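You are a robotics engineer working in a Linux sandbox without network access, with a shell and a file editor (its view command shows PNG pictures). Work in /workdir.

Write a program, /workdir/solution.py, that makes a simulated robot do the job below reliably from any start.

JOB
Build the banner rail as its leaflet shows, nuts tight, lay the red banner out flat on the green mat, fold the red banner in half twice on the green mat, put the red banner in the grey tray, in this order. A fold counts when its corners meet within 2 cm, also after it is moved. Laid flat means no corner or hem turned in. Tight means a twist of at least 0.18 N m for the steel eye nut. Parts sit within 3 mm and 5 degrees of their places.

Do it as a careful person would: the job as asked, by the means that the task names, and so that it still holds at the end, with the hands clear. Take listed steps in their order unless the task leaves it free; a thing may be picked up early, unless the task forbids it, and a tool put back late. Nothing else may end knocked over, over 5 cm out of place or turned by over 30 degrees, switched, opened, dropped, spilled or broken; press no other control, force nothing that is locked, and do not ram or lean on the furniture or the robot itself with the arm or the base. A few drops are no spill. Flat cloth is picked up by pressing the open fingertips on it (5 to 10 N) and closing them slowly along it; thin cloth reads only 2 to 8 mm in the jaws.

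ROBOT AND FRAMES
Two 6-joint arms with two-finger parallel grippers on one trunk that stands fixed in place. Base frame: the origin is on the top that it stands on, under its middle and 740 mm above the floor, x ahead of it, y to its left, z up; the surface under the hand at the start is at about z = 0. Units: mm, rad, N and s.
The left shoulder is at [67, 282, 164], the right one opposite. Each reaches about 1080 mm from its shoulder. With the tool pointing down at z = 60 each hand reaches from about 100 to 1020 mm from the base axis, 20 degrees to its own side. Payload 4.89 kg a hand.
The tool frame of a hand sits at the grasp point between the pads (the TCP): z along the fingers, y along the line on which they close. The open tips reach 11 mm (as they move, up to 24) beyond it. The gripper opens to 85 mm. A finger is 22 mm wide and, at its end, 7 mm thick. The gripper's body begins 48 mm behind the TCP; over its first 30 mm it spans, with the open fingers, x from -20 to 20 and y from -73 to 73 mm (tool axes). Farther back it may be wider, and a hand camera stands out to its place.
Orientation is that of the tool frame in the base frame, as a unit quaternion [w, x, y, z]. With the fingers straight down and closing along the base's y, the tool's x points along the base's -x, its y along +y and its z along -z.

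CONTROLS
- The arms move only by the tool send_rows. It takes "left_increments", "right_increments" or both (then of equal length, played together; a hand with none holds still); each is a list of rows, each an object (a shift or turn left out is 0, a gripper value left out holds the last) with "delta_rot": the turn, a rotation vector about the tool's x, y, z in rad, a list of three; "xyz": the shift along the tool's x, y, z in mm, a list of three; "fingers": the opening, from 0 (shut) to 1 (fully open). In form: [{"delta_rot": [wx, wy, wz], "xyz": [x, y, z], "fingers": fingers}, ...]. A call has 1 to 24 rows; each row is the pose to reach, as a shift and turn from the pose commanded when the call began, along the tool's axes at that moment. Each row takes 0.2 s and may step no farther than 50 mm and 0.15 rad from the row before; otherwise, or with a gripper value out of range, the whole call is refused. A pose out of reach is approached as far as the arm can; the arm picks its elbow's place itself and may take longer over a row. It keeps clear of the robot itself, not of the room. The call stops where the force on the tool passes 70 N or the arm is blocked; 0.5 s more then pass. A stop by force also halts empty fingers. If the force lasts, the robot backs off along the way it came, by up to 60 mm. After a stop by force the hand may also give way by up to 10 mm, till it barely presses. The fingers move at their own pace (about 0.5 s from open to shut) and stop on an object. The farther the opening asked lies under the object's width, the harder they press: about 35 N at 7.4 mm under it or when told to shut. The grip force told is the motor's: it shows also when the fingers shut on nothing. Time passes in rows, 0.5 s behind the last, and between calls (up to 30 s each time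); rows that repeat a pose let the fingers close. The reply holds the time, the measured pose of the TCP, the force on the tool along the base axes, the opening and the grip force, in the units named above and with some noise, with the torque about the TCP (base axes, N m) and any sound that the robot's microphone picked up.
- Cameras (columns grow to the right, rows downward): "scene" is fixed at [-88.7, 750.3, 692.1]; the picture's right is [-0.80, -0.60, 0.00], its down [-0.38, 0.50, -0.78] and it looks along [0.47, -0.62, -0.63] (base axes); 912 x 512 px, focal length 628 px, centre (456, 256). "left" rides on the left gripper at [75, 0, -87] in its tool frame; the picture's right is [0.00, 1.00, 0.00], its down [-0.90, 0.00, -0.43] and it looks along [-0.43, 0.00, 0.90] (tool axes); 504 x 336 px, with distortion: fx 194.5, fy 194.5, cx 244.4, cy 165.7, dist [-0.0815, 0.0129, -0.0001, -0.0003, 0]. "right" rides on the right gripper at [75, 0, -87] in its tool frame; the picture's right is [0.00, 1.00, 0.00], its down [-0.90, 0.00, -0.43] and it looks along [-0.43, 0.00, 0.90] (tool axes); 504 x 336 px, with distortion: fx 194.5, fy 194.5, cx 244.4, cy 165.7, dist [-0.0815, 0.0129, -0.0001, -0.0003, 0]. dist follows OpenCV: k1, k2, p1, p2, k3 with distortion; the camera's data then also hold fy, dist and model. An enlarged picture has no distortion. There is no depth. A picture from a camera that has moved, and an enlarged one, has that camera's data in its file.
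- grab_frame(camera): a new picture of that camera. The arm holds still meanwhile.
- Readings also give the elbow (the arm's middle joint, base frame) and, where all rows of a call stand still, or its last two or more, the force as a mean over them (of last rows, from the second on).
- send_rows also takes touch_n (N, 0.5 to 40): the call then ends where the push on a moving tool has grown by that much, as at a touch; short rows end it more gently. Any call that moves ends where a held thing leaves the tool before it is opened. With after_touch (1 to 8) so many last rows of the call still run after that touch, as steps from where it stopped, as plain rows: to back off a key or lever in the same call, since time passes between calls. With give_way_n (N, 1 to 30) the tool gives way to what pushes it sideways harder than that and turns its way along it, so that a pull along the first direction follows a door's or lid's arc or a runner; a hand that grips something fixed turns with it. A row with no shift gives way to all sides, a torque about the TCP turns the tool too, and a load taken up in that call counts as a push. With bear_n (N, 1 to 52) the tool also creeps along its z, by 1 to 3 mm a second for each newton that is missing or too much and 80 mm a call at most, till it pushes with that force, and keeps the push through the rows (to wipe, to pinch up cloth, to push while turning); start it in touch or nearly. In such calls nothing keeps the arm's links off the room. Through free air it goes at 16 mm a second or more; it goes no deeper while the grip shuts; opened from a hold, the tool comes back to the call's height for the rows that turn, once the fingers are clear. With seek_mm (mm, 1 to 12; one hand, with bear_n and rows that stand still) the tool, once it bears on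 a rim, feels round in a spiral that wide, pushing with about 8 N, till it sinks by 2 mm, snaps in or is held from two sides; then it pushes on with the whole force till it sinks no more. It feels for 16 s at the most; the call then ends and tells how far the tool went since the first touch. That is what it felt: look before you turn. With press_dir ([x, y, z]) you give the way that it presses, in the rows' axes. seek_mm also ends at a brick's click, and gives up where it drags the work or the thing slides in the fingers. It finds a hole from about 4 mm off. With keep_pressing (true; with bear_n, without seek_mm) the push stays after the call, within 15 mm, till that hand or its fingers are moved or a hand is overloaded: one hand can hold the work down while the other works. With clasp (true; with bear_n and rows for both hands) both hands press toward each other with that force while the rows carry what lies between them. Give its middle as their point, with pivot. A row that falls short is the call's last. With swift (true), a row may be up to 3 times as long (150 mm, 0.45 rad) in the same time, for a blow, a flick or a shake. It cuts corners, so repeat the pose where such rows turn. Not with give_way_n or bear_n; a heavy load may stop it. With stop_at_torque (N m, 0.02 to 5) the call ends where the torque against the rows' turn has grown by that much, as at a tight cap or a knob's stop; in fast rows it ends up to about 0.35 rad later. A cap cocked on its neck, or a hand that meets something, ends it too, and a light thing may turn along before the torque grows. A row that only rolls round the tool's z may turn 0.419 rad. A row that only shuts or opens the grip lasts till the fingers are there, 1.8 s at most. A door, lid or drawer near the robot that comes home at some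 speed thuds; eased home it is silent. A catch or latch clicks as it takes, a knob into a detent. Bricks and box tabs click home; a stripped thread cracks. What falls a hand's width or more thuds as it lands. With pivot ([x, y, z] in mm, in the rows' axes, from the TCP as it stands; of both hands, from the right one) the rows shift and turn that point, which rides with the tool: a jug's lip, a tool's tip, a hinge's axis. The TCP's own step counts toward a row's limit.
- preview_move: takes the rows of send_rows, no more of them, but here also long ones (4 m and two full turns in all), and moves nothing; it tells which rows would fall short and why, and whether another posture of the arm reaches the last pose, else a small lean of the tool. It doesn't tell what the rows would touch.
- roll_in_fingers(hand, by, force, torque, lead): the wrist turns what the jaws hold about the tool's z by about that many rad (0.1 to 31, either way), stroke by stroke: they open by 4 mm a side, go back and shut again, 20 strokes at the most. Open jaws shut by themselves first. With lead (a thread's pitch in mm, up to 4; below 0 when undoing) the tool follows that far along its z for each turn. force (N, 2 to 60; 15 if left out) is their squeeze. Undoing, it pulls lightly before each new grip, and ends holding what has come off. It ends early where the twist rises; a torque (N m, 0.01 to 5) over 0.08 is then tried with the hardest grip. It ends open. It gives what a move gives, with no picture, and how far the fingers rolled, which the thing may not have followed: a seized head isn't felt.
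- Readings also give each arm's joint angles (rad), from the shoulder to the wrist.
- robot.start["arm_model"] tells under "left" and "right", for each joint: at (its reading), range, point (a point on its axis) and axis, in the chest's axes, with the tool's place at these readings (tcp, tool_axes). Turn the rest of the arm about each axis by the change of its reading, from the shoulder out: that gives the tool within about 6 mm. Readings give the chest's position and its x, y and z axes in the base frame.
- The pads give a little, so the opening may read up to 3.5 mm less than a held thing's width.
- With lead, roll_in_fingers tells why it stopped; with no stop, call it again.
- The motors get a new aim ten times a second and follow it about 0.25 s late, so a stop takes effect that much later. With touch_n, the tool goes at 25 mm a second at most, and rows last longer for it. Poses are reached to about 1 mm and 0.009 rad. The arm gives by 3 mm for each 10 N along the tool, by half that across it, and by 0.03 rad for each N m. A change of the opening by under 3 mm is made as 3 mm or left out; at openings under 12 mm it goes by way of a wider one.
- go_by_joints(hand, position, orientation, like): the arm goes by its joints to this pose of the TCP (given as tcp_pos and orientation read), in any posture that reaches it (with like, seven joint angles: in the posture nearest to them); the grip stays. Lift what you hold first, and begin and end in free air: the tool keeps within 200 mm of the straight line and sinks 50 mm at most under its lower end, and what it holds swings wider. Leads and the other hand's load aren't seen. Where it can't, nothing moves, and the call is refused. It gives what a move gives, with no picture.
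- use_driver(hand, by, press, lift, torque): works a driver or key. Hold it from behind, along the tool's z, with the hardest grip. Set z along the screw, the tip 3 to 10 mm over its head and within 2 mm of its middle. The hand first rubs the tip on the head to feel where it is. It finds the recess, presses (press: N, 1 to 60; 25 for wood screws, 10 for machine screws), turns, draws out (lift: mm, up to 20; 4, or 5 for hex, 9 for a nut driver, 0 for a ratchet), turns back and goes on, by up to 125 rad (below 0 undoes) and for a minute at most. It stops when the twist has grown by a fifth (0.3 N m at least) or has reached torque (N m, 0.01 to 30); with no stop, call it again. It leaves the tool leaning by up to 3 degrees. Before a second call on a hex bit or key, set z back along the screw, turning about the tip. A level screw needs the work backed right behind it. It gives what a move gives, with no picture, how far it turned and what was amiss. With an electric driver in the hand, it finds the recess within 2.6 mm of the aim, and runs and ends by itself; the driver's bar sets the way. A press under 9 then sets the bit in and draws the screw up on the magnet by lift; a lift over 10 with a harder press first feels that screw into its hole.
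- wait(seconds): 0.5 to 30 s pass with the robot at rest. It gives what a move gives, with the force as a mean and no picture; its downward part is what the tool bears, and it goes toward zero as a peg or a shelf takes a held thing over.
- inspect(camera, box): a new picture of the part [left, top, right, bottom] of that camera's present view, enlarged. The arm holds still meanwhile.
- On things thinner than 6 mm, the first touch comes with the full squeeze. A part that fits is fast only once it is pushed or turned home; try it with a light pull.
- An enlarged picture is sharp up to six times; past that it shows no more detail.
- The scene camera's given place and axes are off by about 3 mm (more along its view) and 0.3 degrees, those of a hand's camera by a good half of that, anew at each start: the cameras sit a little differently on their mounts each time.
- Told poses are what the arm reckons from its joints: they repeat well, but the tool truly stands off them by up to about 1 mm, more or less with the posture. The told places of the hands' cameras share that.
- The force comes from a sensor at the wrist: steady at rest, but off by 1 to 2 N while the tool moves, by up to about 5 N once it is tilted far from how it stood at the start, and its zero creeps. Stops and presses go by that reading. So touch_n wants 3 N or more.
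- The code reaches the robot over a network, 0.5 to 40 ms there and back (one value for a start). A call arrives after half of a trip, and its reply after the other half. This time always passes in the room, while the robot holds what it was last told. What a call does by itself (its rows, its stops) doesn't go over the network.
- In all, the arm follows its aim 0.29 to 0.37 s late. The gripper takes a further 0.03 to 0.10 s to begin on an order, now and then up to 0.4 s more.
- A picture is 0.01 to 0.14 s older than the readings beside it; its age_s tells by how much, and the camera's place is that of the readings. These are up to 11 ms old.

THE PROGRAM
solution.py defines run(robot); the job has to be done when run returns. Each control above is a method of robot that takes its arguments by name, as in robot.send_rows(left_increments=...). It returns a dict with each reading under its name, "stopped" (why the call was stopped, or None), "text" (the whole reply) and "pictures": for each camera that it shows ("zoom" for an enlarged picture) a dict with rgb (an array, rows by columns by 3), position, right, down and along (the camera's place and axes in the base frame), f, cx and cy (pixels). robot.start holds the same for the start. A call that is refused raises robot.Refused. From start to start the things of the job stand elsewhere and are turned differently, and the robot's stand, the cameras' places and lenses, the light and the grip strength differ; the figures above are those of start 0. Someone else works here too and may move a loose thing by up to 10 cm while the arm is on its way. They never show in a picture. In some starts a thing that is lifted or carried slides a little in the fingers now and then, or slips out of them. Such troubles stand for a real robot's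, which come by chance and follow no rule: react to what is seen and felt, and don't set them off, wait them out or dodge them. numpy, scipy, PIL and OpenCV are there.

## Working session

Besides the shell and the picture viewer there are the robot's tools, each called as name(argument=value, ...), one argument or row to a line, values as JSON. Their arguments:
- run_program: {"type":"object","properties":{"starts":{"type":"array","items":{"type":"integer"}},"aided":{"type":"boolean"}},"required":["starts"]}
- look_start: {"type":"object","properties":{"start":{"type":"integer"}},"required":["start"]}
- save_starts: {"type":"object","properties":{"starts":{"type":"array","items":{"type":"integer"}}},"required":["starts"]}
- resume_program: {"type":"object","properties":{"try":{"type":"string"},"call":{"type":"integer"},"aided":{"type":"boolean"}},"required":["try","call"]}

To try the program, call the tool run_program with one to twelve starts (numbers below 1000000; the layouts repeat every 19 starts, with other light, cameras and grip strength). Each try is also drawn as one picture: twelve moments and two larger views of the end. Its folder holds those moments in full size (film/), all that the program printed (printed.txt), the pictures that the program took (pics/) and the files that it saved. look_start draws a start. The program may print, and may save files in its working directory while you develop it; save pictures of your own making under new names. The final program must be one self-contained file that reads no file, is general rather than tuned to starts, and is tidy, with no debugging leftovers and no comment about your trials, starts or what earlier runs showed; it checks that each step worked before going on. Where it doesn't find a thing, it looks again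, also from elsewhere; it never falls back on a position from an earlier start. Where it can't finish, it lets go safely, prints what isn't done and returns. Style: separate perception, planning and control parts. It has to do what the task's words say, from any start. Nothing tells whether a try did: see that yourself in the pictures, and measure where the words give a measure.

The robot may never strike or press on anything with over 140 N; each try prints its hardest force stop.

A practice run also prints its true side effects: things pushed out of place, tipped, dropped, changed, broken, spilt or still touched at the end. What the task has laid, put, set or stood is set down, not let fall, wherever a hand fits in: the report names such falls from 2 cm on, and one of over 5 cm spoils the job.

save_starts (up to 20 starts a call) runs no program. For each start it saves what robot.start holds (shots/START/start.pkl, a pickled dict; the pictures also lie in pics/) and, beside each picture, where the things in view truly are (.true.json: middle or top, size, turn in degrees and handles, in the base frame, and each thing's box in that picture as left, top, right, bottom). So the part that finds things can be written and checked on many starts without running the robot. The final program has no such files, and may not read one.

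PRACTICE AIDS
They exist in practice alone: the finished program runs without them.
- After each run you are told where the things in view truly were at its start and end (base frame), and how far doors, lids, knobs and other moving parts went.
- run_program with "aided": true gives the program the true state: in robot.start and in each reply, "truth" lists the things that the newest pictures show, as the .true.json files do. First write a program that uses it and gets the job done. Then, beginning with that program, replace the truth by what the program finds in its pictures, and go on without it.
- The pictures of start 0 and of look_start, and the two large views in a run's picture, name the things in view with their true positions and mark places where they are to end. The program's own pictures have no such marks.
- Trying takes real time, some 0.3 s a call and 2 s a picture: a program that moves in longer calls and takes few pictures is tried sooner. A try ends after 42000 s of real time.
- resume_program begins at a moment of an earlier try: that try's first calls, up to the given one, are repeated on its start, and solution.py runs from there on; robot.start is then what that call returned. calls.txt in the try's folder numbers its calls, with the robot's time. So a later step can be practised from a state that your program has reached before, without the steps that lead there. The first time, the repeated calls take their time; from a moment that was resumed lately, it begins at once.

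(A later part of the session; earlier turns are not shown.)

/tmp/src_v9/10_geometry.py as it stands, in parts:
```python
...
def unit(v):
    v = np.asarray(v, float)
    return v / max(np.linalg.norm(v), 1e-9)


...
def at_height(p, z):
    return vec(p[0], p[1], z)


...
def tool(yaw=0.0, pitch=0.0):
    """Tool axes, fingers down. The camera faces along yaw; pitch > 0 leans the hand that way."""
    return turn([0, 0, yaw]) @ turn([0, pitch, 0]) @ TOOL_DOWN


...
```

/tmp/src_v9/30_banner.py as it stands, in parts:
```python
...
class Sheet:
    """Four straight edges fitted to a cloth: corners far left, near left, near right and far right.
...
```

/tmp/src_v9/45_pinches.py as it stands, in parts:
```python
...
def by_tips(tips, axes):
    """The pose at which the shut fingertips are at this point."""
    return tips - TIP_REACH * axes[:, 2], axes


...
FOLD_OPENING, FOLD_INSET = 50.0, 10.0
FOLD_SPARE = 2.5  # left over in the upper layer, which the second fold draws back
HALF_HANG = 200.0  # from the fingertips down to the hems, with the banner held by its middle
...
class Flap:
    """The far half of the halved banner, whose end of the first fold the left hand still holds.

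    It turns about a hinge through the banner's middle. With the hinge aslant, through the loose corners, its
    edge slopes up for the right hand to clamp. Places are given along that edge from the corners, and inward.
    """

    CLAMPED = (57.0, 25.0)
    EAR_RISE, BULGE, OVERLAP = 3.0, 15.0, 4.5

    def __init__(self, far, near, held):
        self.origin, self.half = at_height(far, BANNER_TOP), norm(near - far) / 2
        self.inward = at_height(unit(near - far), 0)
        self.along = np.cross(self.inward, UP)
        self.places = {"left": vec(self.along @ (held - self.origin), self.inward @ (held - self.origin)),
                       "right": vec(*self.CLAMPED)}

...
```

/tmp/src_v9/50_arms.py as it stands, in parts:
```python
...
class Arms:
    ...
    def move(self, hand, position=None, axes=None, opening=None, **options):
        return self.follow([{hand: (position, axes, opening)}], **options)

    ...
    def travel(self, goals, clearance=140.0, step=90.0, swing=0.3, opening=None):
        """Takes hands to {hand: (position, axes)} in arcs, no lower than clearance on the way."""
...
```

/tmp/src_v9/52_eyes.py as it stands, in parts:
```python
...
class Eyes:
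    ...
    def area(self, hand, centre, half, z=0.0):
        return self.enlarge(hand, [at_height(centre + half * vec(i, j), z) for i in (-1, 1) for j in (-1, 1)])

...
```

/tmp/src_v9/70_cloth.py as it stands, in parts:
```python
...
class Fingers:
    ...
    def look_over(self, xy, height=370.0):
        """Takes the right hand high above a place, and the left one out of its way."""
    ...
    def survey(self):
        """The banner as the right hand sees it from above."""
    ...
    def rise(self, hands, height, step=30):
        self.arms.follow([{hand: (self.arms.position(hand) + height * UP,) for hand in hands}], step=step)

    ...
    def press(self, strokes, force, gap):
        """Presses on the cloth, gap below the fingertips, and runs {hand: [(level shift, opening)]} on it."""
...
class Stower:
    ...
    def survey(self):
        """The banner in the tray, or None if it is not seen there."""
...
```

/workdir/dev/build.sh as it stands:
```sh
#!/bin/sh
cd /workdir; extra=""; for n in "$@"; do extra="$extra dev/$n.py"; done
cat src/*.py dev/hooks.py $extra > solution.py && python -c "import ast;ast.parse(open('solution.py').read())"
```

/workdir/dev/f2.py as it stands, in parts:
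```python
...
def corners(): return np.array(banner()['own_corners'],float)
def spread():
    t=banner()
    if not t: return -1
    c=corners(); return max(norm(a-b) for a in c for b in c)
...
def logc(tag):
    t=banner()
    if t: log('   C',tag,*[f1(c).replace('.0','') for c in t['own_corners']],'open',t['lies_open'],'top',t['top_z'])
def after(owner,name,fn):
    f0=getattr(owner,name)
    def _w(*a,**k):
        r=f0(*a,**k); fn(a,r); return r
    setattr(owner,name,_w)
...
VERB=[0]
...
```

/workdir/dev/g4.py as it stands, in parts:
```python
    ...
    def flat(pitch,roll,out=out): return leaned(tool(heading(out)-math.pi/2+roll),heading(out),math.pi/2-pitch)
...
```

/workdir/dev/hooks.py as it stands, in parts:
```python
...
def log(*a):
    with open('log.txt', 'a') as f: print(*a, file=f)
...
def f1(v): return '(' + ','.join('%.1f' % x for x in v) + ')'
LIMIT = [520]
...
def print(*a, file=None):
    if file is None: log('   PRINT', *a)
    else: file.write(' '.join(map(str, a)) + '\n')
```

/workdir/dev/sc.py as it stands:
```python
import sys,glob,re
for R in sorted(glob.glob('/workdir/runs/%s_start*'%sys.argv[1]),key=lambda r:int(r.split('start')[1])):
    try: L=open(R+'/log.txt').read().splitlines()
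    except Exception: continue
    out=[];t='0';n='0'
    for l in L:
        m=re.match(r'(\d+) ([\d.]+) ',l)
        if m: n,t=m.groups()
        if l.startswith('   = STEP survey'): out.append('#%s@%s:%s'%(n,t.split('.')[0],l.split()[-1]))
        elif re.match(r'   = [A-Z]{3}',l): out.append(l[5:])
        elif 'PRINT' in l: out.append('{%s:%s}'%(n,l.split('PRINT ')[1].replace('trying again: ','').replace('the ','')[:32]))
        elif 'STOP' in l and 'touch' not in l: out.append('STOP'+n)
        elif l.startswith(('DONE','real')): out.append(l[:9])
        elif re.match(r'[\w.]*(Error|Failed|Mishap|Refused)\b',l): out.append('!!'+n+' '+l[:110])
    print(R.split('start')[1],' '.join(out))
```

```bash
cd /workdir; cat > dev/sq.py <<'E'
import re,glob,sys,numpy as np
def C(l): return np.array([[float(x) for x in m.split(',')] for m in re.findall(r'\(([-\d.,]+)\)',l)[:4]])
for name in sys.argv[1:]:
    run,s=name.split('_'); L=open('/workdir/runs/%s_start%s/log.txt'%(run,s)).read().split('\n')
    k=max(i for i,l in enumerate(L) if l.strip()=='= FLAT'); flat=C([l for l in L[:k] if 'C survey' in l][-1])
    m=flat[:,:2].mean(0); idx=[int(np.argmax((flat[:,:2]-m)@d)) for d in ((1,1),(-1,1),(-1,-1),(1,-1))]
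    print('==',name); who=''; prev=None
    for l in L[k:]:
        if re.match(r'\d+ [\d.]+ ',l): who=l.split()[2][:24]
        if re.match(r'   C (v|survey|tray|laid)',l):
            c=C(l)[idx]
            if prev is None or np.abs(c-prev).max()>1.5: print('%-25s'%who,'c0',c[0].astype(int),'3-0',(c[3]-c[0]).astype(int),'2-1',(c[2]-c[1]).astype(int),'0-1',(c[0]-c[1]).astype(int))
            prev=c
E
python dev/sq.py 058_311 058_303 058_310
```

```text
== 058_311
come_over<come_down       c0 [514 162   4] 3-0 [   6 -434    0] 2-1 [   9 -436    0] 0-1 [273   5   0]
press<pinch               c0 [515 142   4] 3-0 [  10 -391    0] 2-1 [  10 -394    0] 0-1 [274   6   0]
rise<pinch                c0 [515 142   4] 3-0 [  10 -388    0] 2-1 [  12 -391    0] 0-1 [274   6   0]
carry<first_fold          c0 [ 529 -252   21] 3-0 [ 2 -8  5] 2-1 [-3 -3  5] 0-1 [268  18  -2]
carry<first_fold          c0 [ 489 -177    4] 3-0 [-2 -2  1] 2-1 [0 0 2] 0-1 [278   4   0]
carry<second_fold         c0 [ 490 -170    4] 3-0 [-3 -5  4] 2-1 [-1 -1  2] 0-1 [277  11   0]
clamp<second_fold         c0 [ 490 -165    4] 3-0 [-1 -8  3] 2-1 [-1  0  2] 0-1 [272  18   0]
carry<second_fold         c0 [ 371 -177  136] 3-0 [-22   0   7] 2-1 [-1  0  2] 0-1 [152   6 132]
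carry<second_fold         c0 [ 224 -187   20] 3-0 [-9  7  3] 2-1 [-2  0  2] 0-1 [ 9 -4 16]
draw_off<second_fold      c0 [ 219 -184    9] 3-0 [-14  13  -2] 2-1 [-2 -1  2] 0-1 [13 -9  5]
clamp<stow                c0 [ 209 -176   19] 3-0 [-11  11  -9] 2-1 [-1  1  6] 0-1 [ 8 -4 15]
clamp<stow                c0 [ 209 -175   23] 3-0 [ -9   8 -13] 2-1 [-2  1  2] 0-1 [ 3 -1 19]
carry<stow                c0 [248  14 297] 3-0 [-12  -5 -10] 2-1 [2 1 2] 0-1 [12 12 10]
stow<step                 c0 [ 330 -567  297] 3-0 [  6 -12 -10] 2-1 [0 0 3] 0-1 [-9  9 10]
carry<stow                c0 [ 500 -560   47] 3-0 [  4 -13 -11] 2-1 [0 0 2] 0-1 [-7 10 11]
stow<step                 c0 [ 527 -556   11] 3-0 [ -5 -14  -3] 2-1 [0 1 2] 0-1 [-1 11  6]
== 058_303
come_over<come_down       c0 [527 167   4] 3-0 [   2 -430    9] 2-1 [  -1 -434    2] 0-1 [270   6   0]
press<pinch               c0 [530 147   4] 3-0 [   1 -391    9] 2-1 [   0 -393    2] 0-1 [274   6   0]
rise<pinch                c0 [529 147   4] 3-0 [   2 -386    9] 2-1 [   4 -388    2] 0-1 [274   8   0]
carry<first_fold          c0 [ 482 -246   21] 3-0 [-10 -18   7] 2-1 [ -9 -19   4] 0-1 [273   6  -3]
carry<first_fold          c0 [ 531 -180    4] 3-0 [-6  5 11] 2-1 [-3 -2  2] 0-1 [277  -2  -1]
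carry<second_fold         c0 [ 534 -172    8] 3-0 [-10   1  12] 2-1 [-3 -2  2] 0-1 [276   6   3]
clamp<second_fold         c0 [ 534 -172    4] 3-0 [-12   1  16] 2-1 [-3 -2  2] 0-1 [276   6  -1]
carry<second_fold         c0 [ 393 -182  138] 3-0 [-16  13  -1] 2-1 [-3 -2  2] 0-1 [133  -4 133]
carry<second_fold         c0 [ 258 -180   15] 3-0 [-3 13 -7] 2-1 [-2 -3  2] 0-1 [ 1 -3 10]
draw_off<second_fold      c0 [ 257 -181    9] 3-0 [-8  9 -3] 2-1 [-4 -1  2] 0-1 [ 3 -5  5]
raise_fold<stow           c0 [ 263 -183    8] 3-0 [-8 10 -2] 2-1 [-3 -1  2] 0-1 [ 4 -6  4]
clamp<stow                c0 [ 244 -160   35] 3-0 [ -2  12 -22] 2-1 [-6  4  6] 0-1 [-3  1 27]
clamp<stow                c0 [ 253 -172   19] 3-0 [-7 14 -8] 2-1 [-5  0  1] 0-1 [ 1 -4  9]
carry<stow                c0 [298  15 296] 3-0 [-11  -5 -18] 2-1 [-5  0  1] 0-1 [5 7 9]
stow<step                 c0 [ 269 -560  295] 3-0 [ -5  -9 -17] 2-1 [-1 -5  3] 0-1 [-2  3 10]
carry<stow                c0 [ 436 -571   47] 3-0 [ -6 -10 -16] 2-1 [-1 -5  3] 0-1 [-1  3 10]
stow<step                 c0 [ 458 -570   20] 3-0 [-10 -12 -12] 2-1 [2 3 4] 0-1 [ 2 15 15]
== 058_310
come_over<come_down       c0 [531 209  13] 3-0 [ -11 -435   -9] 2-1 [ -12 -432    0] 0-1 [271  -2   9]
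press<pinch               c0 [535 188  12] 3-0 [ -12 -392   -8] 2-1 [ -12 -391    0] 0-1 [274  -4   8]
rise<pinch                c0 [532 186  13] 3-0 [  -9 -389   -9] 2-1 [ -10 -388    0] 0-1 [272  -3   9]
carry<first_fold          c0 [ 467 -237   25] 3-0 [  1 -43   1] 2-1 [ -8 -14   1] 0-1 [264  13   2]
carry<first_fold          c0 [ 523 -180    4] 3-0 [-3 -1  2] 2-1 [-1 -4  2] 0-1 [277  -5   0]
carry<second_fold         c0 [ 527 -172    7] 3-0 [-5 -1  4] 2-1 [ 0 -4  2] 0-1 [278   2   3]
clamp<second_fold         c0 [ 528 -170    8] 3-0 [-8 -4  4] 2-1 [-1 -4  2] 0-1 [268   8   4]
carry<second_fold         c0 [ 394 -181  141] 3-0 [-16   4   4] 2-1 [-1 -4  2] 0-1 [134  -3 137]
carry<second_fold         c0 [ 274 -183   38] 3-0 [-18   4 -15] 2-1 [ 0 -3  2] 0-1 [16 -5 34]
draw_off<second_fold      c0 [ 256 -181   14] 3-0 [-11  10  -8] 2-1 [-1 -1  2] 0-1 [ 6 -9 10]
raise_fold<stow           c0 [ 251 -180   12] 3-0 [-11  11  -6] 2-1 [-2 -1  2] 0-1 [  5 -10   8]
clamp<stow                c0 [ 225 -146   14] 3-0 [-4 20 -3] 2-1 [-2  2  2] 0-1 [  2 -17  10]
clamp<stow                c0 [ 228 -147   15] 3-0 [-5 18 -8] 2-1 [-2  1  2] 0-1 [  4 -16  11]
carry<stow                c0 [270  21 268] 3-0 [ -6 -21 -15] 2-1 [-6 13  3] 0-1 [ 3 37 13]
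stow<step                 c0 [ 230 -538  269] 3-0 [ 14 -11 -12] 2-1 [-30 -17  15] 0-1 [-50  -3  20]
carry<stow                c0 [ 385 -564   32] 3-0 [ 12 -18 -17] 2-1 [-4 -7  8] 0-1 [-23  15  25]
stow<step                 c0 [ 410 -576   18] 3-0 [-10 -10 -10] 2-1 [-2 -6  2] 0-1 [ 4  6 13]
```

```bash
cd /workdir; sed -i 's/^FOLD_SPARE = 2.5 /FOLD_SPARE = 5.0 /; s/EAR_RISE, BULGE, OVERLAP = 3.0, 15.0, 4.5/EAR_RISE, BULGE, OVERLAP = 3.0, 15.0, 6.0/' src/45_pinches.py; grep -n "FOLD_SPARE =\|OVERLAP =" src/45_pinches.py; cat > dev/v5.py <<'E'
import os
def start_no():
    try: return int(os.getcwd().rsplit('start',1)[-1])
    except ValueError: return 0
LIMIT[0]=420
def _pat(a,r):
    job=a[0]; f=job.fingers; arms=f.arms; tray=job.scene.tray; VERB[0]=0
    if not r: return
    sheet=Sheet(job.stower.survey(),tray); c=sheet.corners[0]
    log('   = PAT',f1(c))
    out=unit(unit(c-sheet.corners[3])+unit(c-sheet.corners[1]))
    axes=tool(tray.angle)
    arms.travel({'right':by_tips(at_height(c-10*out,80),axes)},120,opening=0)
    arms.move('right',*by_tips(at_height(c-10*out,16),axes),step=25)
    f.press({'right':[]},6.0,7.0); f.rise(['right'],70)
    job.fingers.look_over(tray.xy+(50,0),300); f.eyes.area('right',tray.xy,200); logc('patted'); log('   = PATTED/S%.0f'%spread())
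after(BannerJob,'is_stowed',_pat)
E
grep -n "def _survey" -B2 -A3 dev/f2.py | head -5; dev/build.sh f2 v4 v5; grep -h "= sheet" runs/058_start303/log.txt | tail -1; grep -h "C tray" runs/058_start303/log.txt
```

```text
155:FOLD_SPARE = 5.0  # left over in the upper layer, which the second fold draws back
184:    EAR_RISE, BULGE, OVERLAP = 3.0, 15.0, 6.0
30-    setattr(owner,name,_w)
31-def showp(p): return '[%s %s in%.0f yaw%.2f]'%(p.hand[0],f1(p.spot),math.degrees(heading(p.inward)),p.yaw)
32:def _survey(a,r):
33-    logc('survey'); t=banner(); tag=''
34-    if t: tag='/S%.0f'%spread() if spread()<80 else '/P%.0f'%pairs() if pairs()<70 else '/o%.2f'%t['lies_open'] if isinstance(t['lies_open'],float) else ''
   = sheet sides (216.2,123.7,225.9,144.0) gaps (0.9,4.3,3.1,3.1) dents (2.6,2.5,4.7,1.5) skew 5 (459.0,-579.1) (477.3,-456.8) (253.4,-426.8) (242.9,-570.4)
   C tray (458,-570,20) (456,-585,5) (458,-582,9) (448,-582,8) open 0.25 top 33.0
```

run_program(
  starts=[330,331,332,333,334,335,336,337,338,339,340,341],
  aided=true,
)

```text
start 330: the program ran to its end; ended at 332 s after 206 calls; force stops 0; side effects: none; picture: runs/064_start330/film.png
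truly, at the start (base frame, mm): black clamp strip middle [291.0, 327.0, 5.0], turned -10.0 degrees; white nylon spacer middle [506.0, 321.0, 5.0], turned -42.0 degrees; white nylon spacer middle [386.0, 446.0, 5.0], turned -62.0 degrees; steel eye nut middle [317.0, 457.0, 8.0], turned -10.0 degrees; steel eye nut middle [453.0, 474.0, 8.0], turned 43.0 degrees; red banner middle [330.0, -58.0, 24.0], its own corners [[265.0, -158.0, 4.0], [351.0, -159.0, 4.0], [498.0, -65.0, 10.0], [323.0, 27.0, 30.0]], 23% lying open; green mat top [372.0, -100.0, 3.0], turned -90.0 degrees; grey tray top [389.0, -511.0, 4.0], turned -88.0 degrees; banner rail leaflet middle [644.0, 200.0, 133.0], turned -90.0 degrees; banner rail middle [372.0, 235.0, 29.0], turned 0.0 degrees
truly, at the end (base frame, mm): black clamp strip middle [291.0, 327.0, 5.0], turned -10.0 degrees; white nylon spacer middle [506.0, 321.0, 5.0], turned -42.0 degrees; white nylon spacer middle [386.0, 446.0, 5.0], turned -62.0 degrees; steel eye nut middle [317.0, 457.0, 8.0], turned -10.0 degrees; steel eye nut middle [453.0, 474.0, 8.0], turned 43.0 degrees; red banner middle [421.0, -508.0, 8.0], its own corners [[526.0, -576.0, 6.0], [525.0, -562.0, 11.0], [520.0, -577.0, 9.0], [526.0, -575.0, 8.0]], 27% lying open; green mat top [372.0, -100.0, 3.0], turned -90.0 degrees; grey tray top [389.0, -511.0, 4.0], turned -88.0 degrees; banner rail middle [372.0, 235.0, 29.0], turned 0.0 degrees; grey tray middle [389.0, -511.0, 18.0], turned -88.0 degrees; banner rail leaflet middle [644.0, 200.0, 133.0], turned -90.0 degrees

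start 331: the program ran to its end; ended at 193 s after 127 calls; force stops 0; side effects: none; picture: runs/064_start331/film.png
truly, at the start (base frame, mm): black clamp strip middle [250.0, 261.0, 5.0], turned 8.0 degrees; white nylon spacer middle [261.0, 424.0, 5.0], turned 77.0 degrees; steel eye nut middle [275.0, 364.0, 8.0], turned -162.0 degrees; steel eye nut middle [355.0, 340.0, 8.0], turned 119.0 degrees; red banner middle [389.0, -202.0, 25.0], its own corners [[265.0, -253.0, 4.0], [371.0, -257.0, 4.0], [490.0, -324.0, 4.0], [447.0, -146.0, 5.0]], 25% lying open; green mat top [322.0, -150.0, 3.0], turned -90.0 degrees; grey tray top [380.0, -557.0, 4.0], turned -87.0 degrees; banner rail leaflet middle [594.0, 150.0, 133.0], turned -90.0 degrees; banner rail middle [322.0, 185.0, 29.0], turned 0.0 degrees
truly, at the end (base frame, mm): black clamp strip middle [250.0, 261.0, 5.0], turned 8.0 degrees; white nylon spacer middle [261.0, 424.0, 5.0], turned 77.0 degrees; steel eye nut middle [275.0, 364.0, 8.0], turned -162.0 degrees; steel eye nut middle [355.0, 340.0, 8.0], turned 119.0 degrees; red banner middle [410.0, -559.0, 9.0], its own corners [[523.0, -603.0, 14.0], [523.0, -605.0, 5.0], [523.0, -606.0, 7.0], [517.0, -611.0, 6.0]], 26% lying open; green mat top [322.0, -150.0, 3.0], turned -90.0 degrees; grey tray top [380.0, -557.0, 4.0], turned -87.0 degrees; banner rail middle [322.0, 185.0, 29.0], turned 0.0 degrees; grey tray middle [380.0, -557.0, 18.0], turned -87.0 degrees; banner rail leaflet middle [594.0, 150.0, 133.0], turned -90.0 degrees

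start 332: the program ran to its end; ended at 200 s after 128 calls; force stops 0; side effects: banner is still touched; picture: runs/064_start332/film.png
truly, at the start (base frame, mm): black clamp strip middle [335.0, 309.0, 5.0], turned 5.0 degrees; white nylon spacer middle [228.0, 432.0, 5.0], turned 68.0 degrees; white nylon spacer middle [340.0, 411.0, 5.0], turned 73.0 degrees; steel eye nut middle [478.0, 378.0, 8.0], turned -180.0 degrees; steel eye nut middle [388.0, 449.0, 8.0], turned -36.0 degrees; red banner middle [359.0, -37.0, 25.0], its own corners [[294.0, -137.0, 4.0], [380.0, -95.0, 4.0], [520.0, -39.0, 22.0], [330.0, -47.0, 69.0]], 22% lying open; green mat top [372.0, -100.0, 3.0], turned -90.0 degrees; grey tray top [382.0, -515.0, 4.0], turned -91.0 degrees; banner rail leaflet middle [644.0, 200.0, 133.0], turned -90.0 degrees
truly, at the end (base frame, mm): black clamp strip middle [335.0, 309.0, 5.0], turned 5.0 degrees; white nylon spacer middle [228.0, 432.0, 5.0], turned 68.0 degrees; white nylon spacer middle [340.0, 411.0, 5.0], turned 73.0 degrees; steel eye nut middle [478.0, 378.0, 8.0], turned -180.0 degrees; steel eye nut middle [388.0, 449.0, 8.0], turned -36.0 degrees; red banner middle [415.0, -501.0, 81.0], its own corners [[432.0, -491.0, 274.0], [443.0, -405.0, 37.0], [535.0, -552.0, 5.0], [506.0, -529.0, 5.0]], 19% lying open; green mat top [372.0, -100.0, 3.0], turned -90.0 degrees; banner rail middle [372.0, 235.0, 29.0], turned 0.0 degrees; grey tray middle [382.0, -515.0, 18.0], turned -91.0 degrees; banner rail leaflet middle [650.0, 202.0, 133.0], turned -90.0 degrees

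start 333: the program ran to its end; ended at 348 s after 211 calls; force stops 0; side effects: none; picture: runs/064_start333/film.png
truly, at the start (base frame, mm): black clamp strip middle [373.0, 311.0, 5.0], turned -3.0 degrees; white nylon spacer middle [296.0, 388.0, 5.0], turned -124.0 degrees; white nylon spacer middle [523.0, 387.0, 5.0], turned 88.0 degrees; steel eye nut middle [79.0, 264.0, 8.0], turned -94.0 degrees; steel eye nut middle [383.0, 373.0, 8.0], turned -99.0 degrees; red banner middle [320.0, -47.0, 24.0], its own corners [[256.0, -169.0, 4.0], [353.0, -109.0, 8.0], [435.0, -65.0, 4.0], [280.0, 10.0, 51.0]], 22% lying open; green mat top [372.0, -100.0, 3.0], turned -90.0 degrees; grey tray top [331.0, -548.0, 4.0], turned -96.0 degrees; banner rail leaflet middle [646.0, 218.0, 133.0], turned -89.0 degrees; banner rail middle [372.0, 235.0, 29.0], turned 0.0 degrees
truly, at the end (base frame, mm): black clamp strip middle [373.0, 311.0, 5.0], turned -3.0 degrees; white nylon spacer middle [296.0, 388.0, 5.0], turned -124.0 degrees; white nylon spacer middle [523.0, 387.0, 5.0], turned 88.0 degrees; steel eye nut middle [79.0, 264.0, 8.0], turned -94.0 degrees; steel eye nut middle [383.0, 373.0, 8.0], turned -99.0 degrees; red banner middle [362.0, -548.0, 9.0], its own corners [[436.0, -645.0, 9.0], [432.0, -643.0, 11.0], [446.0, -627.0, 17.0], [441.0, -643.0, 9.0]], 26% lying open; green mat top [372.0, -100.0, 3.0], turned -90.0 degrees; grey tray top [331.0, -548.0, 4.0], turned -96.0 degrees; banner rail middle [372.0, 235.0, 29.0], turned 0.0 degrees; grey tray middle [331.0, -548.0, 18.0], turned -96.0 degrees; banner rail leaflet middle [646.0, 218.0, 133.0], turned -89.0 degrees

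start 334: the program ran to its end; ended at 232 s after 141 calls; force stops 0; side effects: none; picture: runs/064_start334/film.png
truly, at the start (base frame, mm): black clamp strip middle [342.0, 320.0, 5.0], turned 4.0 degrees; white nylon spacer middle [219.0, 421.0, 5.0], turned -105.0 degrees; white nylon spacer middle [376.0, 406.0, 5.0], turned -48.0 degrees; steel eye nut middle [328.0, 385.0, 8.0], turned 74.0 degrees; steel eye nut middle [450.0, 418.0, 8.0], turned -160.0 degrees; red banner middle [399.0, -164.0, 27.0], its own corners [[323.0, -252.0, 4.0], [410.0, -221.0, 4.0], [537.0, -193.0, 4.0], [370.0, -95.0, 33.0]], 21% lying open; green mat top [372.0, -100.0, 3.0], turned -90.0 degrees; grey tray top [443.0, -546.0, 4.0], turned -91.0 degrees; banner rail leaflet middle [644.0, 200.0, 133.0], turned -90.0 degrees; banner rail middle [372.0, 235.0, 29.0], turned 0.0 degrees
truly, at the end (base frame, mm): black clamp strip middle [342.0, 320.0, 5.0], turned 4.0 degrees; white nylon spacer middle [219.0, 421.0, 5.0], turned -105.0 degrees; white nylon spacer middle [376.0, 406.0, 5.0], turned -48.0 degrees; steel eye nut middle [328.0, 385.0, 8.0], turned 74.0 degrees; steel eye nut middle [450.0, 418.0, 8.0], turned -160.0 degrees; red banner middle [466.0, -540.0, 10.0], its own corners [[574.0, -596.0, 11.0], [570.0, -600.0, 5.0], [571.0, -598.0, 6.0], [565.0, -605.0, 6.0]], 25% lying open; green mat top [372.0, -100.0, 3.0], turned -90.0 degrees; grey tray top [443.0, -546.0, 4.0], turned -91.0 degrees; banner rail middle [372.0, 235.0, 29.0], turned 0.0 degrees; grey tray middle [443.0, -546.0, 18.0], turned -91.0 degrees; banner rail leaflet middle [644.0, 200.0, 133.0], turned -90.0 degrees

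start 335: the program ran to its end; ended at 219 s after 136 calls; force stops 0; side effects: none; picture: runs/064_start335/film.png
truly, at the start (base frame, mm): black clamp strip middle [364.0, 271.0, 5.0], turned -1.0 degrees; white nylon spacer middle [446.0, 372.0, 5.0], turned 63.0 degrees; white nylon spacer middle [176.0, 391.0, 5.0], turned -85.0 degrees; steel eye nut middle [37.0, 172.0, 8.0], turned -7.0 degrees; steel eye nut middle [375.0, 348.0, 8.0], turned 125.0 degrees; red banner middle [367.0, -94.0, 25.0], its own corners [[288.0, -198.0, 4.0], [391.0, -157.0, 4.0], [525.0, -120.0, 6.0], [369.0, -22.0, 29.0]], 23% lying open; green mat top [372.0, -150.0, 3.0], turned -90.0 degrees; grey tray top [401.0, -581.0, 4.0], turned -84.0 degrees; banner rail leaflet middle [644.0, 150.0, 133.0], turned -90.0 degrees; banner rail middle [372.0, 185.0, 29.0], turned 0.0 degrees
truly, at the end (base frame, mm): black clamp strip middle [364.0, 271.0, 5.0], turned -1.0 degrees; white nylon spacer middle [446.0, 372.0, 5.0], turned 63.0 degrees; white nylon spacer middle [176.0, 391.0, 5.0], turned -85.0 degrees; steel eye nut middle [37.0, 172.0, 8.0], turned -7.0 degrees; steel eye nut middle [375.0, 348.0, 8.0], turned 125.0 degrees; red banner middle [428.0, -581.0, 9.0], its own corners [[534.0, -633.0, 12.0], [532.0, -648.0, 5.0], [532.0, -644.0, 11.0], [526.0, -644.0, 11.0]], 27% lying open; green mat top [372.0, -150.0, 3.0], turned -90.0 degrees; grey tray top [401.0, -581.0, 4.0], turned -84.0 degrees; banner rail middle [372.0, 185.0, 29.0], turned 0.0 degrees; grey tray middle [401.0, -581.0, 18.0], turned -84.0 degrees; banner rail leaflet middle [644.0, 150.0, 133.0], turned -90.0 degrees

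start 336: the program ran to its end; ended at 181 s after 102 calls; force stops 0; side effects: none; picture: runs/064_start336/film.png
truly, at the start (base frame, mm): black clamp strip middle [297.0, 254.0, 5.0], turned 179.0 degrees; white nylon spacer middle [365.0, 319.0, 5.0], turned 155.0 degrees; white nylon spacer middle [40.0, 226.0, 5.0], turned -77.0 degrees; steel eye nut middle [259.0, 411.0, 8.0], turned 128.0 degrees; red banner middle [314.0, -169.0, 24.0], its own corners [[216.0, -249.0, 4.0], [309.0, -219.0, 4.0], [466.0, -239.0, 4.0], [333.0, -106.0, 39.0]], 24% lying open; green mat top [322.0, -150.0, 3.0], turned -90.0 degrees; banner rail leaflet middle [594.0, 150.0, 133.0], turned -90.0 degrees
truly, at the end (base frame, mm): black clamp strip middle [297.0, 254.0, 5.0], turned 179.0 degrees; white nylon spacer middle [365.0, 319.0, 5.0], turned 155.0 degrees; white nylon spacer middle [40.0, 226.0, 5.0], turned -77.0 degrees; steel eye nut middle [259.0, 411.0, 8.0], turned 128.0 degrees; red banner middle [350.0, -579.0, 8.0], its own corners [[461.0, -631.0, 9.0], [457.0, -639.0, 5.0], [457.0, -639.0, 7.0], [455.0, -638.0, 8.0]], 26% lying open; green mat top [322.0, -150.0, 3.0], turned -90.0 degrees; grey tray top [319.0, -582.0, 4.0], turned -82.0 degrees; banner rail middle [322.0, 185.0, 29.0], turned 0.0 degrees; grey tray middle [319.0, -582.0, 18.0], turned -82.0 degrees; banner rail leaflet middle [594.0, 150.0, 133.0], turned -90.0 degrees

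start 337: the program ran to its end; ended at 193 s after 115 calls; force stops 0; side effects: none; picture: runs/064_start337/film.png
truly, at the start (base frame, mm): black clamp strip middle [323.0, 244.0, 5.0], turned -1.0 degrees; white nylon spacer middle [378.0, 402.0, 5.0], turned -44.0 degrees; steel eye nut middle [282.0, 403.0, 8.0], turned 101.0 degrees; steel eye nut middle [423.0, 355.0, 8.0], turned 171.0 degrees; red banner middle [326.0, -177.0, 23.0], its own corners [[211.0, -254.0, 4.0], [317.0, -257.0, 4.0], [479.0, -253.0, 4.0], [343.0, -102.0, 4.0]], 31% lying open; green mat top [322.0, -150.0, 3.0], turned -90.0 degrees; grey tray top [358.0, -594.0, 4.0], turned -96.0 degrees; banner rail leaflet middle [594.0, 150.0, 133.0], turned -90.0 degrees; banner rail middle [322.0, 185.0, 29.0], turned 0.0 degrees
truly, at the end (base frame, mm): black clamp strip middle [323.0, 244.0, 5.0], turned -1.0 degrees; white nylon spacer middle [378.0, 402.0, 5.0], turned -44.0 degrees; steel eye nut middle [282.0, 403.0, 8.0], turned 101.0 degrees; steel eye nut middle [423.0, 355.0, 8.0], turned 171.0 degrees; red banner middle [385.0, -598.0, 9.0], its own corners [[481.0, -669.0, 11.0], [483.0, -669.0, 5.0], [485.0, -669.0, 6.0], [478.0, -677.0, 10.0]], 26% lying open; green mat top [322.0, -150.0, 3.0], turned -90.0 degrees; grey tray top [358.0, -594.0, 4.0], turned -96.0 degrees; banner rail middle [322.0, 185.0, 29.0], turned 0.0 degrees; grey tray middle [358.0, -594.0, 18.0], turned -96.0 degrees; banner rail leaflet middle [594.0, 150.0, 133.0], turned -90.0 degrees

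start 338: the program ran to its end; ended at 196 s after 124 calls; force stops 0; side effects: none; picture: runs/064_start338/film.png
truly, at the start (base frame, mm): black clamp strip middle [300.0, 311.0, 5.0], turned 4.0 degrees; white nylon spacer middle [300.0, 430.0, 5.0], turned 51.0 degrees; white nylon spacer middle [260.0, 397.0, 5.0], turned -105.0 degrees; steel eye nut middle [381.0, 442.0, 8.0], turned -59.0 degrees; steel eye nut middle [477.0, 400.0, 8.0], turned 154.0 degrees; red banner middle [340.0, -57.0, 23.0], its own corners [[254.0, -171.0, 4.0], [360.0, -141.0, 4.0], [504.0, -59.0, 4.0], [342.0, 12.0, 29.0]], 24% lying open; green mat top [372.0, -100.0, 3.0], turned -90.0 degrees; grey tray top [465.0, -527.0, 4.0], turned -78.0 degrees; banner rail leaflet middle [644.0, 200.0, 133.0], turned -90.0 degrees; banner rail middle [372.0, 235.0, 29.0], turned 0.0 degrees
truly, at the end (base frame, mm): black clamp strip middle [300.0, 311.0, 5.0], turned 4.0 degrees; white nylon spacer middle [300.0, 430.0, 5.0], turned 51.0 degrees; white nylon spacer middle [260.0, 397.0, 5.0], turned -105.0 degrees; steel eye nut middle [381.0, 442.0, 8.0], turned -59.0 degrees; steel eye nut middle [477.0, 400.0, 8.0], turned 154.0 degrees; red banner middle [497.0, -522.0, 8.0], its own corners [[617.0, -546.0, 11.0], [614.0, -555.0, 5.0], [617.0, -555.0, 7.0], [612.0, -557.0, 8.0]], 26% lying open; green mat top [372.0, -100.0, 3.0], turned -90.0 degrees; grey tray top [465.0, -527.0, 4.0], turned -78.0 degrees; banner rail middle [372.0, 235.0, 29.0], turned 0.0 degrees; grey tray middle [465.0, -527.0, 18.0], turned -78.0 degrees; banner rail leaflet middle [644.0, 200.0, 133.0], turned -90.0 degrees

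start 339: the program ran to its end; ended at 173 s after 106 calls; force stops 0; side effects: none; picture: runs/064_start339/film.png
truly, at the start (base frame, mm): black clamp strip middle [372.0, 307.0, 5.0], turned 0.0 degrees; white nylon spacer middle [173.0, 244.0, 5.0], turned -60.0 degrees; white nylon spacer middle [538.0, 456.0, 5.0], turned -4.0 degrees; steel eye nut middle [388.0, 450.0, 8.0], turned 37.0 degrees; steel eye nut middle [263.0, 356.0, 8.0], turned 108.0 degrees; red banner middle [349.0, -110.0, 24.0], its own corners [[230.0, -148.0, 4.0], [325.0, -173.0, 4.0], [469.0, -217.0, 4.0], [399.0, -54.0, 20.0]], 23% lying open; green mat top [372.0, -100.0, 3.0], turned -90.0 degrees; grey tray top [461.0, -540.0, 4.0], turned -93.0 degrees; banner rail leaflet middle [644.0, 200.0, 133.0], turned -90.0 degrees; banner rail middle [372.0, 235.0, 29.0], turned 0.0 degrees
truly, at the end (base frame, mm): black clamp strip middle [372.0, 307.0, 5.0], turned 0.0 degrees; white nylon spacer middle [173.0, 244.0, 5.0], turned -60.0 degrees; white nylon spacer middle [538.0, 456.0, 5.0], turned -4.0 degrees; steel eye nut middle [388.0, 450.0, 8.0], turned 37.0 degrees; steel eye nut middle [263.0, 356.0, 8.0], turned 108.0 degrees; red banner middle [493.0, -546.0, 8.0], its own corners [[596.0, -605.0, 12.0], [597.0, -612.0, 5.0], [599.0, -610.0, 6.0], [592.0, -612.0, 7.0]], 25% lying open; green mat top [372.0, -100.0, 3.0], turned -90.0 degrees; grey tray top [461.0, -540.0, 4.0], turned -93.0 degrees; banner rail middle [372.0, 235.0, 29.0], turned 0.0 degrees; grey tray middle [461.0, -540.0, 18.0], turned -93.0 degrees; banner rail leaflet middle [644.0, 200.0, 133.0], turned -90.0 degrees

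start 340: the program ran to its end; ended at 215 s after 136 calls; force stops 0; side effects: none; picture: runs/064_start340/film.png
truly, at the start (base frame, mm): black clamp strip middle [303.0, 340.0, 5.0], turned 4.0 degrees; white nylon spacer middle [214.0, 421.0, 5.0], turned 60.0 degrees; white nylon spacer middle [422.0, 392.0, 5.0], turned 169.0 degrees; steel eye nut middle [490.0, 322.0, 8.0], turned 15.0 degrees; steel eye nut middle [407.0, 451.0, 8.0], turned 106.0 degrees; red banner middle [354.0, -109.0, 25.0], its own corners [[235.0, -165.0, 4.0], [343.0, -169.0, 5.0], [484.0, -204.0, 4.0], [401.0, -43.0, 16.0]], 25% lying open; green mat top [372.0, -100.0, 3.0], turned -90.0 degrees; grey tray top [475.0, -522.0, 4.0], turned -70.0 degrees; banner rail leaflet middle [644.0, 200.0, 133.0], turned -90.0 degrees; banner rail middle [372.0, 235.0, 29.0], turned 0.0 degrees
truly, at the end (base frame, mm): black clamp strip middle [303.0, 340.0, 5.0], turned 4.0 degrees; white nylon spacer middle [214.0, 421.0, 5.0], turned 60.0 degrees; white nylon spacer middle [422.0, 392.0, 5.0], turned 169.0 degrees; steel eye nut middle [490.0, 322.0, 8.0], turned 15.0 degrees; steel eye nut middle [407.0, 451.0, 8.0], turned 106.0 degrees; red banner middle [503.0, -515.0, 9.0], its own corners [[623.0, -523.0, 12.0], [600.0, -525.0, 6.0], [621.0, -537.0, 10.0], [621.0, -540.0, 12.0]], 26% lying open; green mat top [372.0, -100.0, 3.0], turned -90.0 degrees; grey tray top [475.0, -522.0, 4.0], turned -70.0 degrees; banner rail middle [372.0, 235.0, 29.0], turned 0.0 degrees; grey tray middle [475.0, -522.0, 18.0], turned -70.0 degrees; banner rail leaflet middle [644.0, 200.0, 133.0], turned -90.0 degrees

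start 341: the program ran to its end; ended at 420 s after 265 calls; force stops 0; side effects: banner is still touched; picture: runs/064_start341/film.png
truly, at the start (base frame, mm): black clamp strip middle [372.0, 307.0, 5.0], turned 0.0 degrees; white nylon spacer middle [177.0, 214.0, 5.0], turned -117.0 degrees; white nylon spacer middle [449.0, 355.0, 5.0], turned -151.0 degrees; steel eye nut middle [250.0, 361.0, 8.0], turned -32.0 degrees; steel eye nut middle [279.0, 450.0, 8.0], turned 72.0 degrees; red banner middle [447.0, -120.0, 23.0], its own corners [[352.0, -218.0, 4.0], [455.0, -201.0, 4.0], [529.0, -165.0, 4.0], [427.0, 11.0, 4.0]], 28% lying open; green mat top [372.0, -100.0, 3.0], turned -90.0 degrees; banner rail leaflet middle [644.0, 200.0, 133.0], turned -90.0 degrees
truly, at the end (base frame, mm): black clamp strip middle [372.0, 307.0, 5.0], turned 0.0 degrees; white nylon spacer middle [177.0, 214.0, 5.0], turned -117.0 degrees; white nylon spacer middle [449.0, 355.0, 5.0], turned -151.0 degrees; steel eye nut middle [250.0, 361.0, 8.0], turned -32.0 degrees; steel eye nut middle [279.0, 450.0, 8.0], turned 72.0 degrees; red banner middle [307.0, -71.0, 14.0], its own corners [[236.0, -157.0, 19.0], [233.0, -152.0, 23.0], [244.0, -168.0, 25.0], [238.0, -157.0, 8.0]], 22% lying open; green mat top [372.0, -100.0, 3.0], turned -90.0 degrees; grey tray top [329.0, -503.0, 4.0], turned -95.0 degrees; banner rail middle [372.0, 235.0, 29.0], turned 0.0 degrees; grey tray middle [329.0, -503.0, 18.0], turned -95.0 degrees; banner rail leaflet middle [644.0, 200.0, 133.0], turned -90.0 degrees
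```

```bash
cd /workdir; python dev/sc.py 064 | sed 's/STOP[0-9]* //g' | cut -c1-420; python dev/sp.py 064; grep -H "C patted" runs/064_*/log.txt | cut -c10-130
```

```text
330 #5@4:0.22/o0.23 COR OPP NONXT #35@53:0.59/o0.58 {44:fingers did not get banner} #48@70:0.58/o0.57 COR OPP {70:banner slipped out of right hand} #75@115:0.54/o0.51 COR OPP NONXT #101@159:0.64/o0.63 COR OPP NXT0 #139@221:0.99/o0.99 WIP #150@238:0.99/o0.99 FLAT FOLD2 #176@284:0.26/S19 STOW WID4.4 END/S16 STOWED1 END/S16 PAT (528.3,-571.2) PATTED/S16 DONE real 1258
331 #8@4:0.24/o0.25 COR OPP NXT0 #46@66:0.97/o0.97 WIP #57@83:0.98/o0.96 STR #64@92:0.99/o0.99 STR #71@100:1.00/o1.00 FLAT FOLD2 #97@146:0.27/S16 STOW WID4.8 END/S13 STOWED1 END/S13 PAT (521.8,-606.6) PATTED/S13 DONE real 760.
332 #5@3:0.22/o0.22 COR OPP NXT0 #40@63:0.98/o0.96 WIP #51@80:1.01/o0.99 PLA #58@89:1.00/o0.99 STR #65@98:1.02/o1.00 STR #72@106:1.02/o0.99 FLAT FOLD2 #98@153:0.27/S20 STOW WID4.0 END/S15 STOWED1 END/S15 PAT (514.2,-577.8) PATTED/S294 DONE real 765.
333 #5@3:0.21/o0.22 COR OPP NONXT #33@50:0.46/o0.45 COR OPP NONXT #61@97:0.62/o0.58 COR OPP {77:banner slipped out of left hand} #82@131:0.43/o0.42 COR OPP NXT0 #117@193:0.94/o0.92 HEM+1 #130@216:0.96/o0.93 WIP #141@235:0.97/o0.94 STR #148@244:0.99/o0.96 STR #155@253:1.02/o1.00 FLAT FOLD2 #181@299:0.27/S17 STOW WID4.4 END/S23 STOWED1 END/S23 PAT (442.6,-641.9) PATTED/S22 DONE real 1273
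334 #5@3:0.21/o0.21 COR OPP NONXT #32@50:0.62/o0.60 COR OPP NXT0 #67@109:0.98/o0.96 WIP #78@128:0.98/o0.96 STR #85@137:1.02/o1.00 FLAT FOLD2 #111@184:0.27/S19 STOW WID4.5 END/S14 STOWED1 END/S14 PAT (568.0,-595.4) PATTED/S14 DONE real 908.
335 #5@4:0.23/o0.23 COR OPP NXT0 #41@68:0.98/o0.97 WIP #52@85:1.01/o1.00 PLA #59@94:1.01/o0.98 STR #66@103:1.02/o1.00 STR #73@112:1.02/o1.00 STR #80@120:1.03/o1.00 FLAT FOLD2 #106@165:0.27/S13 STOW WID4.0 END/S18 STOWED1 END/S18 PAT (532.0,-643.1) PATTED/S17 DONE real 815.
336 #5@3:0.24/o0.24 COR OPP NXT0 #39@64:1.02/o0.99 WIP #46@74:1.02/o0.99 FLAT FOLD2 #72@125:0.27/S16 STOW WID4.4 END/S10 STOWED1 END/S10 PAT (462.5,-634.5) PATTED/S10 DONE real 750.
337 #5@3:0.31/o0.31 COR OPP NXT0 #41@64:0.97/o0.96 WIP #52@82:0.97/o0.97 STR #59@91:1.01/o1.00 FLAT FOLD2 #85@141:0.27/S12 STOW WID5.6 END/S11 STOWED1 END/S11 PAT (477.2,-672.4) PATTED/S11 DONE real 784.
338 #5@3:0.24/o0.24 COR OPP NXT0 #50@74:0.99/o0.97 WIP #61@91:0.99/o0.98 STR #68@99:1.02/o1.00 FLAT FOLD2 #94@143:0.27/S15 STOW WID4.3 END/S12 STOWED1 END/S12 PAT (616.4,-548.8) PATTED/S12 DONE real 775.
339 #5@4:0.22/o0.23 COR OPP NXT0 #39@61:1.01/o0.99 WIP #50@77:1.01/o0.99 FLAT FOLD2 #76@126:0.27/S13 STOW WID4.3 END/S10 STOWED1 END/S10 PAT (596.7,-610.9) PATTED/S10 DONE real 707.
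340 #5@3:0.24/o0.25 COR OPP NXT0 #40@63:1.00/o0.99 WIP #51@80:1.00/o1.00 STR #59@92:1.00/o0.98 SCR #73@111:0.97/o0.97 PLA #80@121:1.01/o1.00 FLAT FOLD2 #106@167:0.27/S32 STOW WID4.4 END/S25 STOWED1 END/S25 PAT (624.1,-531.7) PATTED/S26 DONE real 812.
341 #8@5:0.28/o0.28 COR OPP NONXT #35@50:0.62/o0.59 COR {42:banner slipped out of right hand} #46@65:0.28/o0.25 {55:fingers did not get banner} #60@84:0.29/o0.27 COR OPP NONXT #88@132:0.52/o0.51 COR OPP {107:banner slipped out of right hand} #112@172:0.52/o0.52 HEM-1 #128@197:0.84/o0.83 COR OPP NXT0 #163@255:0.91/o0.89 WIP #174@271:0.92/o0.90 HEM-1 #187@293:0.91/o0.89 HEM+1 #199@313:0.93/o0.91 WIP #210@331:0.93/o0.92
064_330 z0  6 mat S19 1:( -3, -2, 5) 2:( -3,  0, 9) 3:( -5,  7, 8) 0:( 10, -5,10) | tray S16 1:(  2, -4, 6) 2:(  2, -2, 8) 3:( -4, -4, 9) 0:(  1, 10,11)
064_330 z0  6 mat S19 1:( -3, -2, 5) 2:( -3,  0, 9) 3:( -5,  7, 8) 0:( 10, -5,10) | tray S16 1:(  2, -4, 6) 2:(  2, -2, 8) 3:( -4, -4, 9) 0:(  1, 10,11)
064_331 z0 14 mat S16 1:(  2, -1, 4) 2:(  1,  0, 6) 3:( -5,  6, 4) 0:(  3, -5,12) | tray S13 1:(  2,  1, 5) 2:(  2,  0, 7) 3:( -5, -5, 6) 0:(  2,  3,14)
064_331 z0 14 mat S16 1:(  2, -1, 4) 2:(  1,  0, 6) 3:( -5,  6, 4) 0:(  3, -5,12) | tray S13 1:(  2,  1, 5) 2:(  2,  0, 7) 3:( -5, -5, 6) 0:(  2,  3,14)
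064_332 z0 11 mat S20 1:( -0,  2, 4) 2:( -2,  2, 6) 3:( -6,  5,13) 0:(  9, -8, 8) | tray S15 1:( -2, -4, 5) 2:(  1,  0, 6) 3:( -4, -4,13) 0:(  5,  7,10)
064_332 z0 11 mat S20 1:( -0,  2, 4) 2:( -2,  2, 6) 3:( -6,  5,13) 0:(  9, -8, 8) | tray S15 1:( -2, -4, 5) 2:(  1,  0, 6) 3:( -4, -4,13) 0:(  5,  7,10)
064_333 z0  4 mat S17 1:(  1,  2, 5) 2:( -2,  0, 7) 3:( -5,  5, 8) 0:(  6, -7,11) | tray S23 1:(  2, -4, 9) 2:( -3, -6,10) 3:( -7, -4,11) 0:(  7, 12,19)
064_333 z0  4 mat S17 1:(  1,  2, 5) 2:( -2,  0, 7) 3:( -5,  5, 8) 0:(  6, -7,11) | tray S23 1:(  2, -4, 9) 2:( -3, -6,10) 3:( -7, -4,11) 0:(  7, 12,19)
064_334 z0 11 mat S19 1:(  2,  2, 4) 2:(  1,  0, 6) 3:( -7,  6, 5) 0:(  3, -8,10) | tray S14 1:(  0, -0, 5) 2:(  1,  2, 6) 3:( -6, -5, 6) 0:(  4,  4,11)
064_334 z0 11 mat S19 1:(  2,  2, 4) 2:(  1,  0, 6) 3:( -7,  6, 5) 0:(  3, -8,10) | tray S14 1:(  0, -0, 5) 2:(  1,  2, 6) 3:( -6, -5, 6) 0:(  4,  4,11)
064_335 z0  6 mat S13 1:( -0,  2, 4) 2:( -1,  2, 6) 3:( -4,  2, 7) 0:(  6, -6, 9) | tray S18 1:(  1, -6, 5) 2:(  1, -1,11) 3:( -5, -2,11) 0:(  3,  9,14)
064_335 z0  6 mat S13 1:( -0,  2, 4) 2:( -1,  2, 6) 3:( -4,  2, 7) 0:(  6, -6, 9) | tray S18 1:(  1, -6, 5) 2:(  1, -1,11) 3:( -5, -2,11) 0:(  3,  9,14)
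064_336 z0 11 mat S16 1:(  0,  3, 4) 2:( -4,  3, 6) 3:( -2,  3, 7) 0:(  6, -9, 7) | tray S10 1:( -0, -2, 5) 2:( -0, -2, 7) 3:( -2, -1, 8) 0:(  4,  6, 9)
064_336 z0 11 mat S16 1:(  0,  3, 4) 2:( -4,  3, 6) 3:( -2,  3, 7) 0:(  6, -9, 7) | tray S10 1:( -0, -2, 5) 2:( -0, -2, 7) 3:( -2, -1, 8) 0:(  4,  6, 9)
064_337 z0  5 mat S12 1:(  4,  2, 4) 2:(  2, -2, 6) 3:( -8,  2, 7) 0:(  1, -2, 9) | tray S11 1:(  1,  2, 5) 2:(  3,  2, 6) 3:( -4, -6,10) 0:( -1,  2,11)
064_337 z0  5 mat S12 1:(  4,  2, 4) 2:(  2, -2, 6) 3:( -8,  2, 7) 0:(  1, -2, 9) | tray S11 1:(  1,  2, 5) 2:(  3,  2, 6) 3:( -4, -6,10) 0:( -1,  2,11)
064_338 z0  5 mat S15 1:(  2,  1, 4) 2:( -2,  1, 6) 3:( -4,  4, 7) 0:(  4, -7,10) | tray S12 1:( -1, -2, 5) 2:(  2, -2, 7) 3:( -3, -4, 8) 0:(  2,  7,11)
064_338 z0  5 mat S15 1:(  2,  1, 4) 2:( -2,  1, 6) 3:( -4,  4, 7) 0:(  4, -7,10) | tray S12 1:( -1, -2, 5) 2:(  2, -2, 7) 3:( -3, -4, 8) 0:(  2,  7,11)
064_339 z0  7 mat S13 1:( -1,  0, 4) 2:(  0, -1, 5) 3:( -4,  5, 6) 0:(  5, -4, 9) | tray S10 1:(  1, -2, 5) 2:(  3, -0, 6) 3:( -4, -2, 7) 0:(  0,  5,12)
064_339 z0  7 mat S13 1:( -1,  0, 4) 2:(  0, -1, 5) 3:( -4,  5, 6) 0:(  5, -4, 9) | tray S10 1:(  1, -2, 5) 2:(  3, -0, 6) 3:( -4, -2, 7) 0:(  0,  5,12)
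064_340 z0  7 mat S32 1:( 13, 17, 5) 2:( -4, -4, 6) 3:(-12,  0, 6) 0:(  2,-13, 9) | tray S25 1:(-16,  6, 6) 2:(  5, -5,10) 3:(  4, -8,12) 0:(  7,  8,12)
064_340 z0  7 mat S32 1:( 13, 17, 5) 2:( -4, -4, 6) 3:(-12,  0, 6) 0:(  2,-13, 9) | tray S25 1:(-16,  6, 6) 2:(  5, -5,10) 3:(  4, -8,12) 0:(  7,  8,12)
start330/log.txt:   C patted (526,-576,6) (525,-562,11) (520,-577,9) (526,-575,8) open 0.27 top 22.0
start331/log.txt:   C patted (523,-603,14) (523,-605,5) (523,-606,7) (517,-611,6) open 0.26 top 29.0
start332/log.txt:   C patted (432,-491,274) (443,-405,37) (535,-552,5) (506,-529,5) open 0.19 top 292.0
start333/log.txt:   C patted (436,-645,9) (432,-643,11) (446,-627,17) (441,-643,9) open 0.26 top 27.0
start334/log.txt:   C patted (574,-596,11) (570,-600,5) (571,-598,6) (565,-605,6) open 0.25 top 33.0
start335/log.txt:   C patted (534,-633,12) (532,-648,5) (532,-644,11) (526,-644,11) open 0.27 top 29.0
start336/log.txt:   C patted (461,-631,9) (457,-639,5) (457,-639,7) (455,-638,8) open 0.26 top 25.0
start337/log.txt:   C patted (481,-669,11) (483,-669,5) (485,-669,6) (478,-677,10) open 0.26 top 33.0
start338/log.txt:   C patted (617,-546,11) (614,-555,5) (617,-555,7) (612,-557,8) open 0.26 top 25.0
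start339/log.txt:   C patted (596,-605,12) (597,-612,5) (599,-610,6) (592,-612,7) open 0.25 top 30.0
start340/log.txt:   C patted (623,-523,12) (600,-525,6) (621,-537,10) (621,-540,12) open 0.26 top 30.0
```

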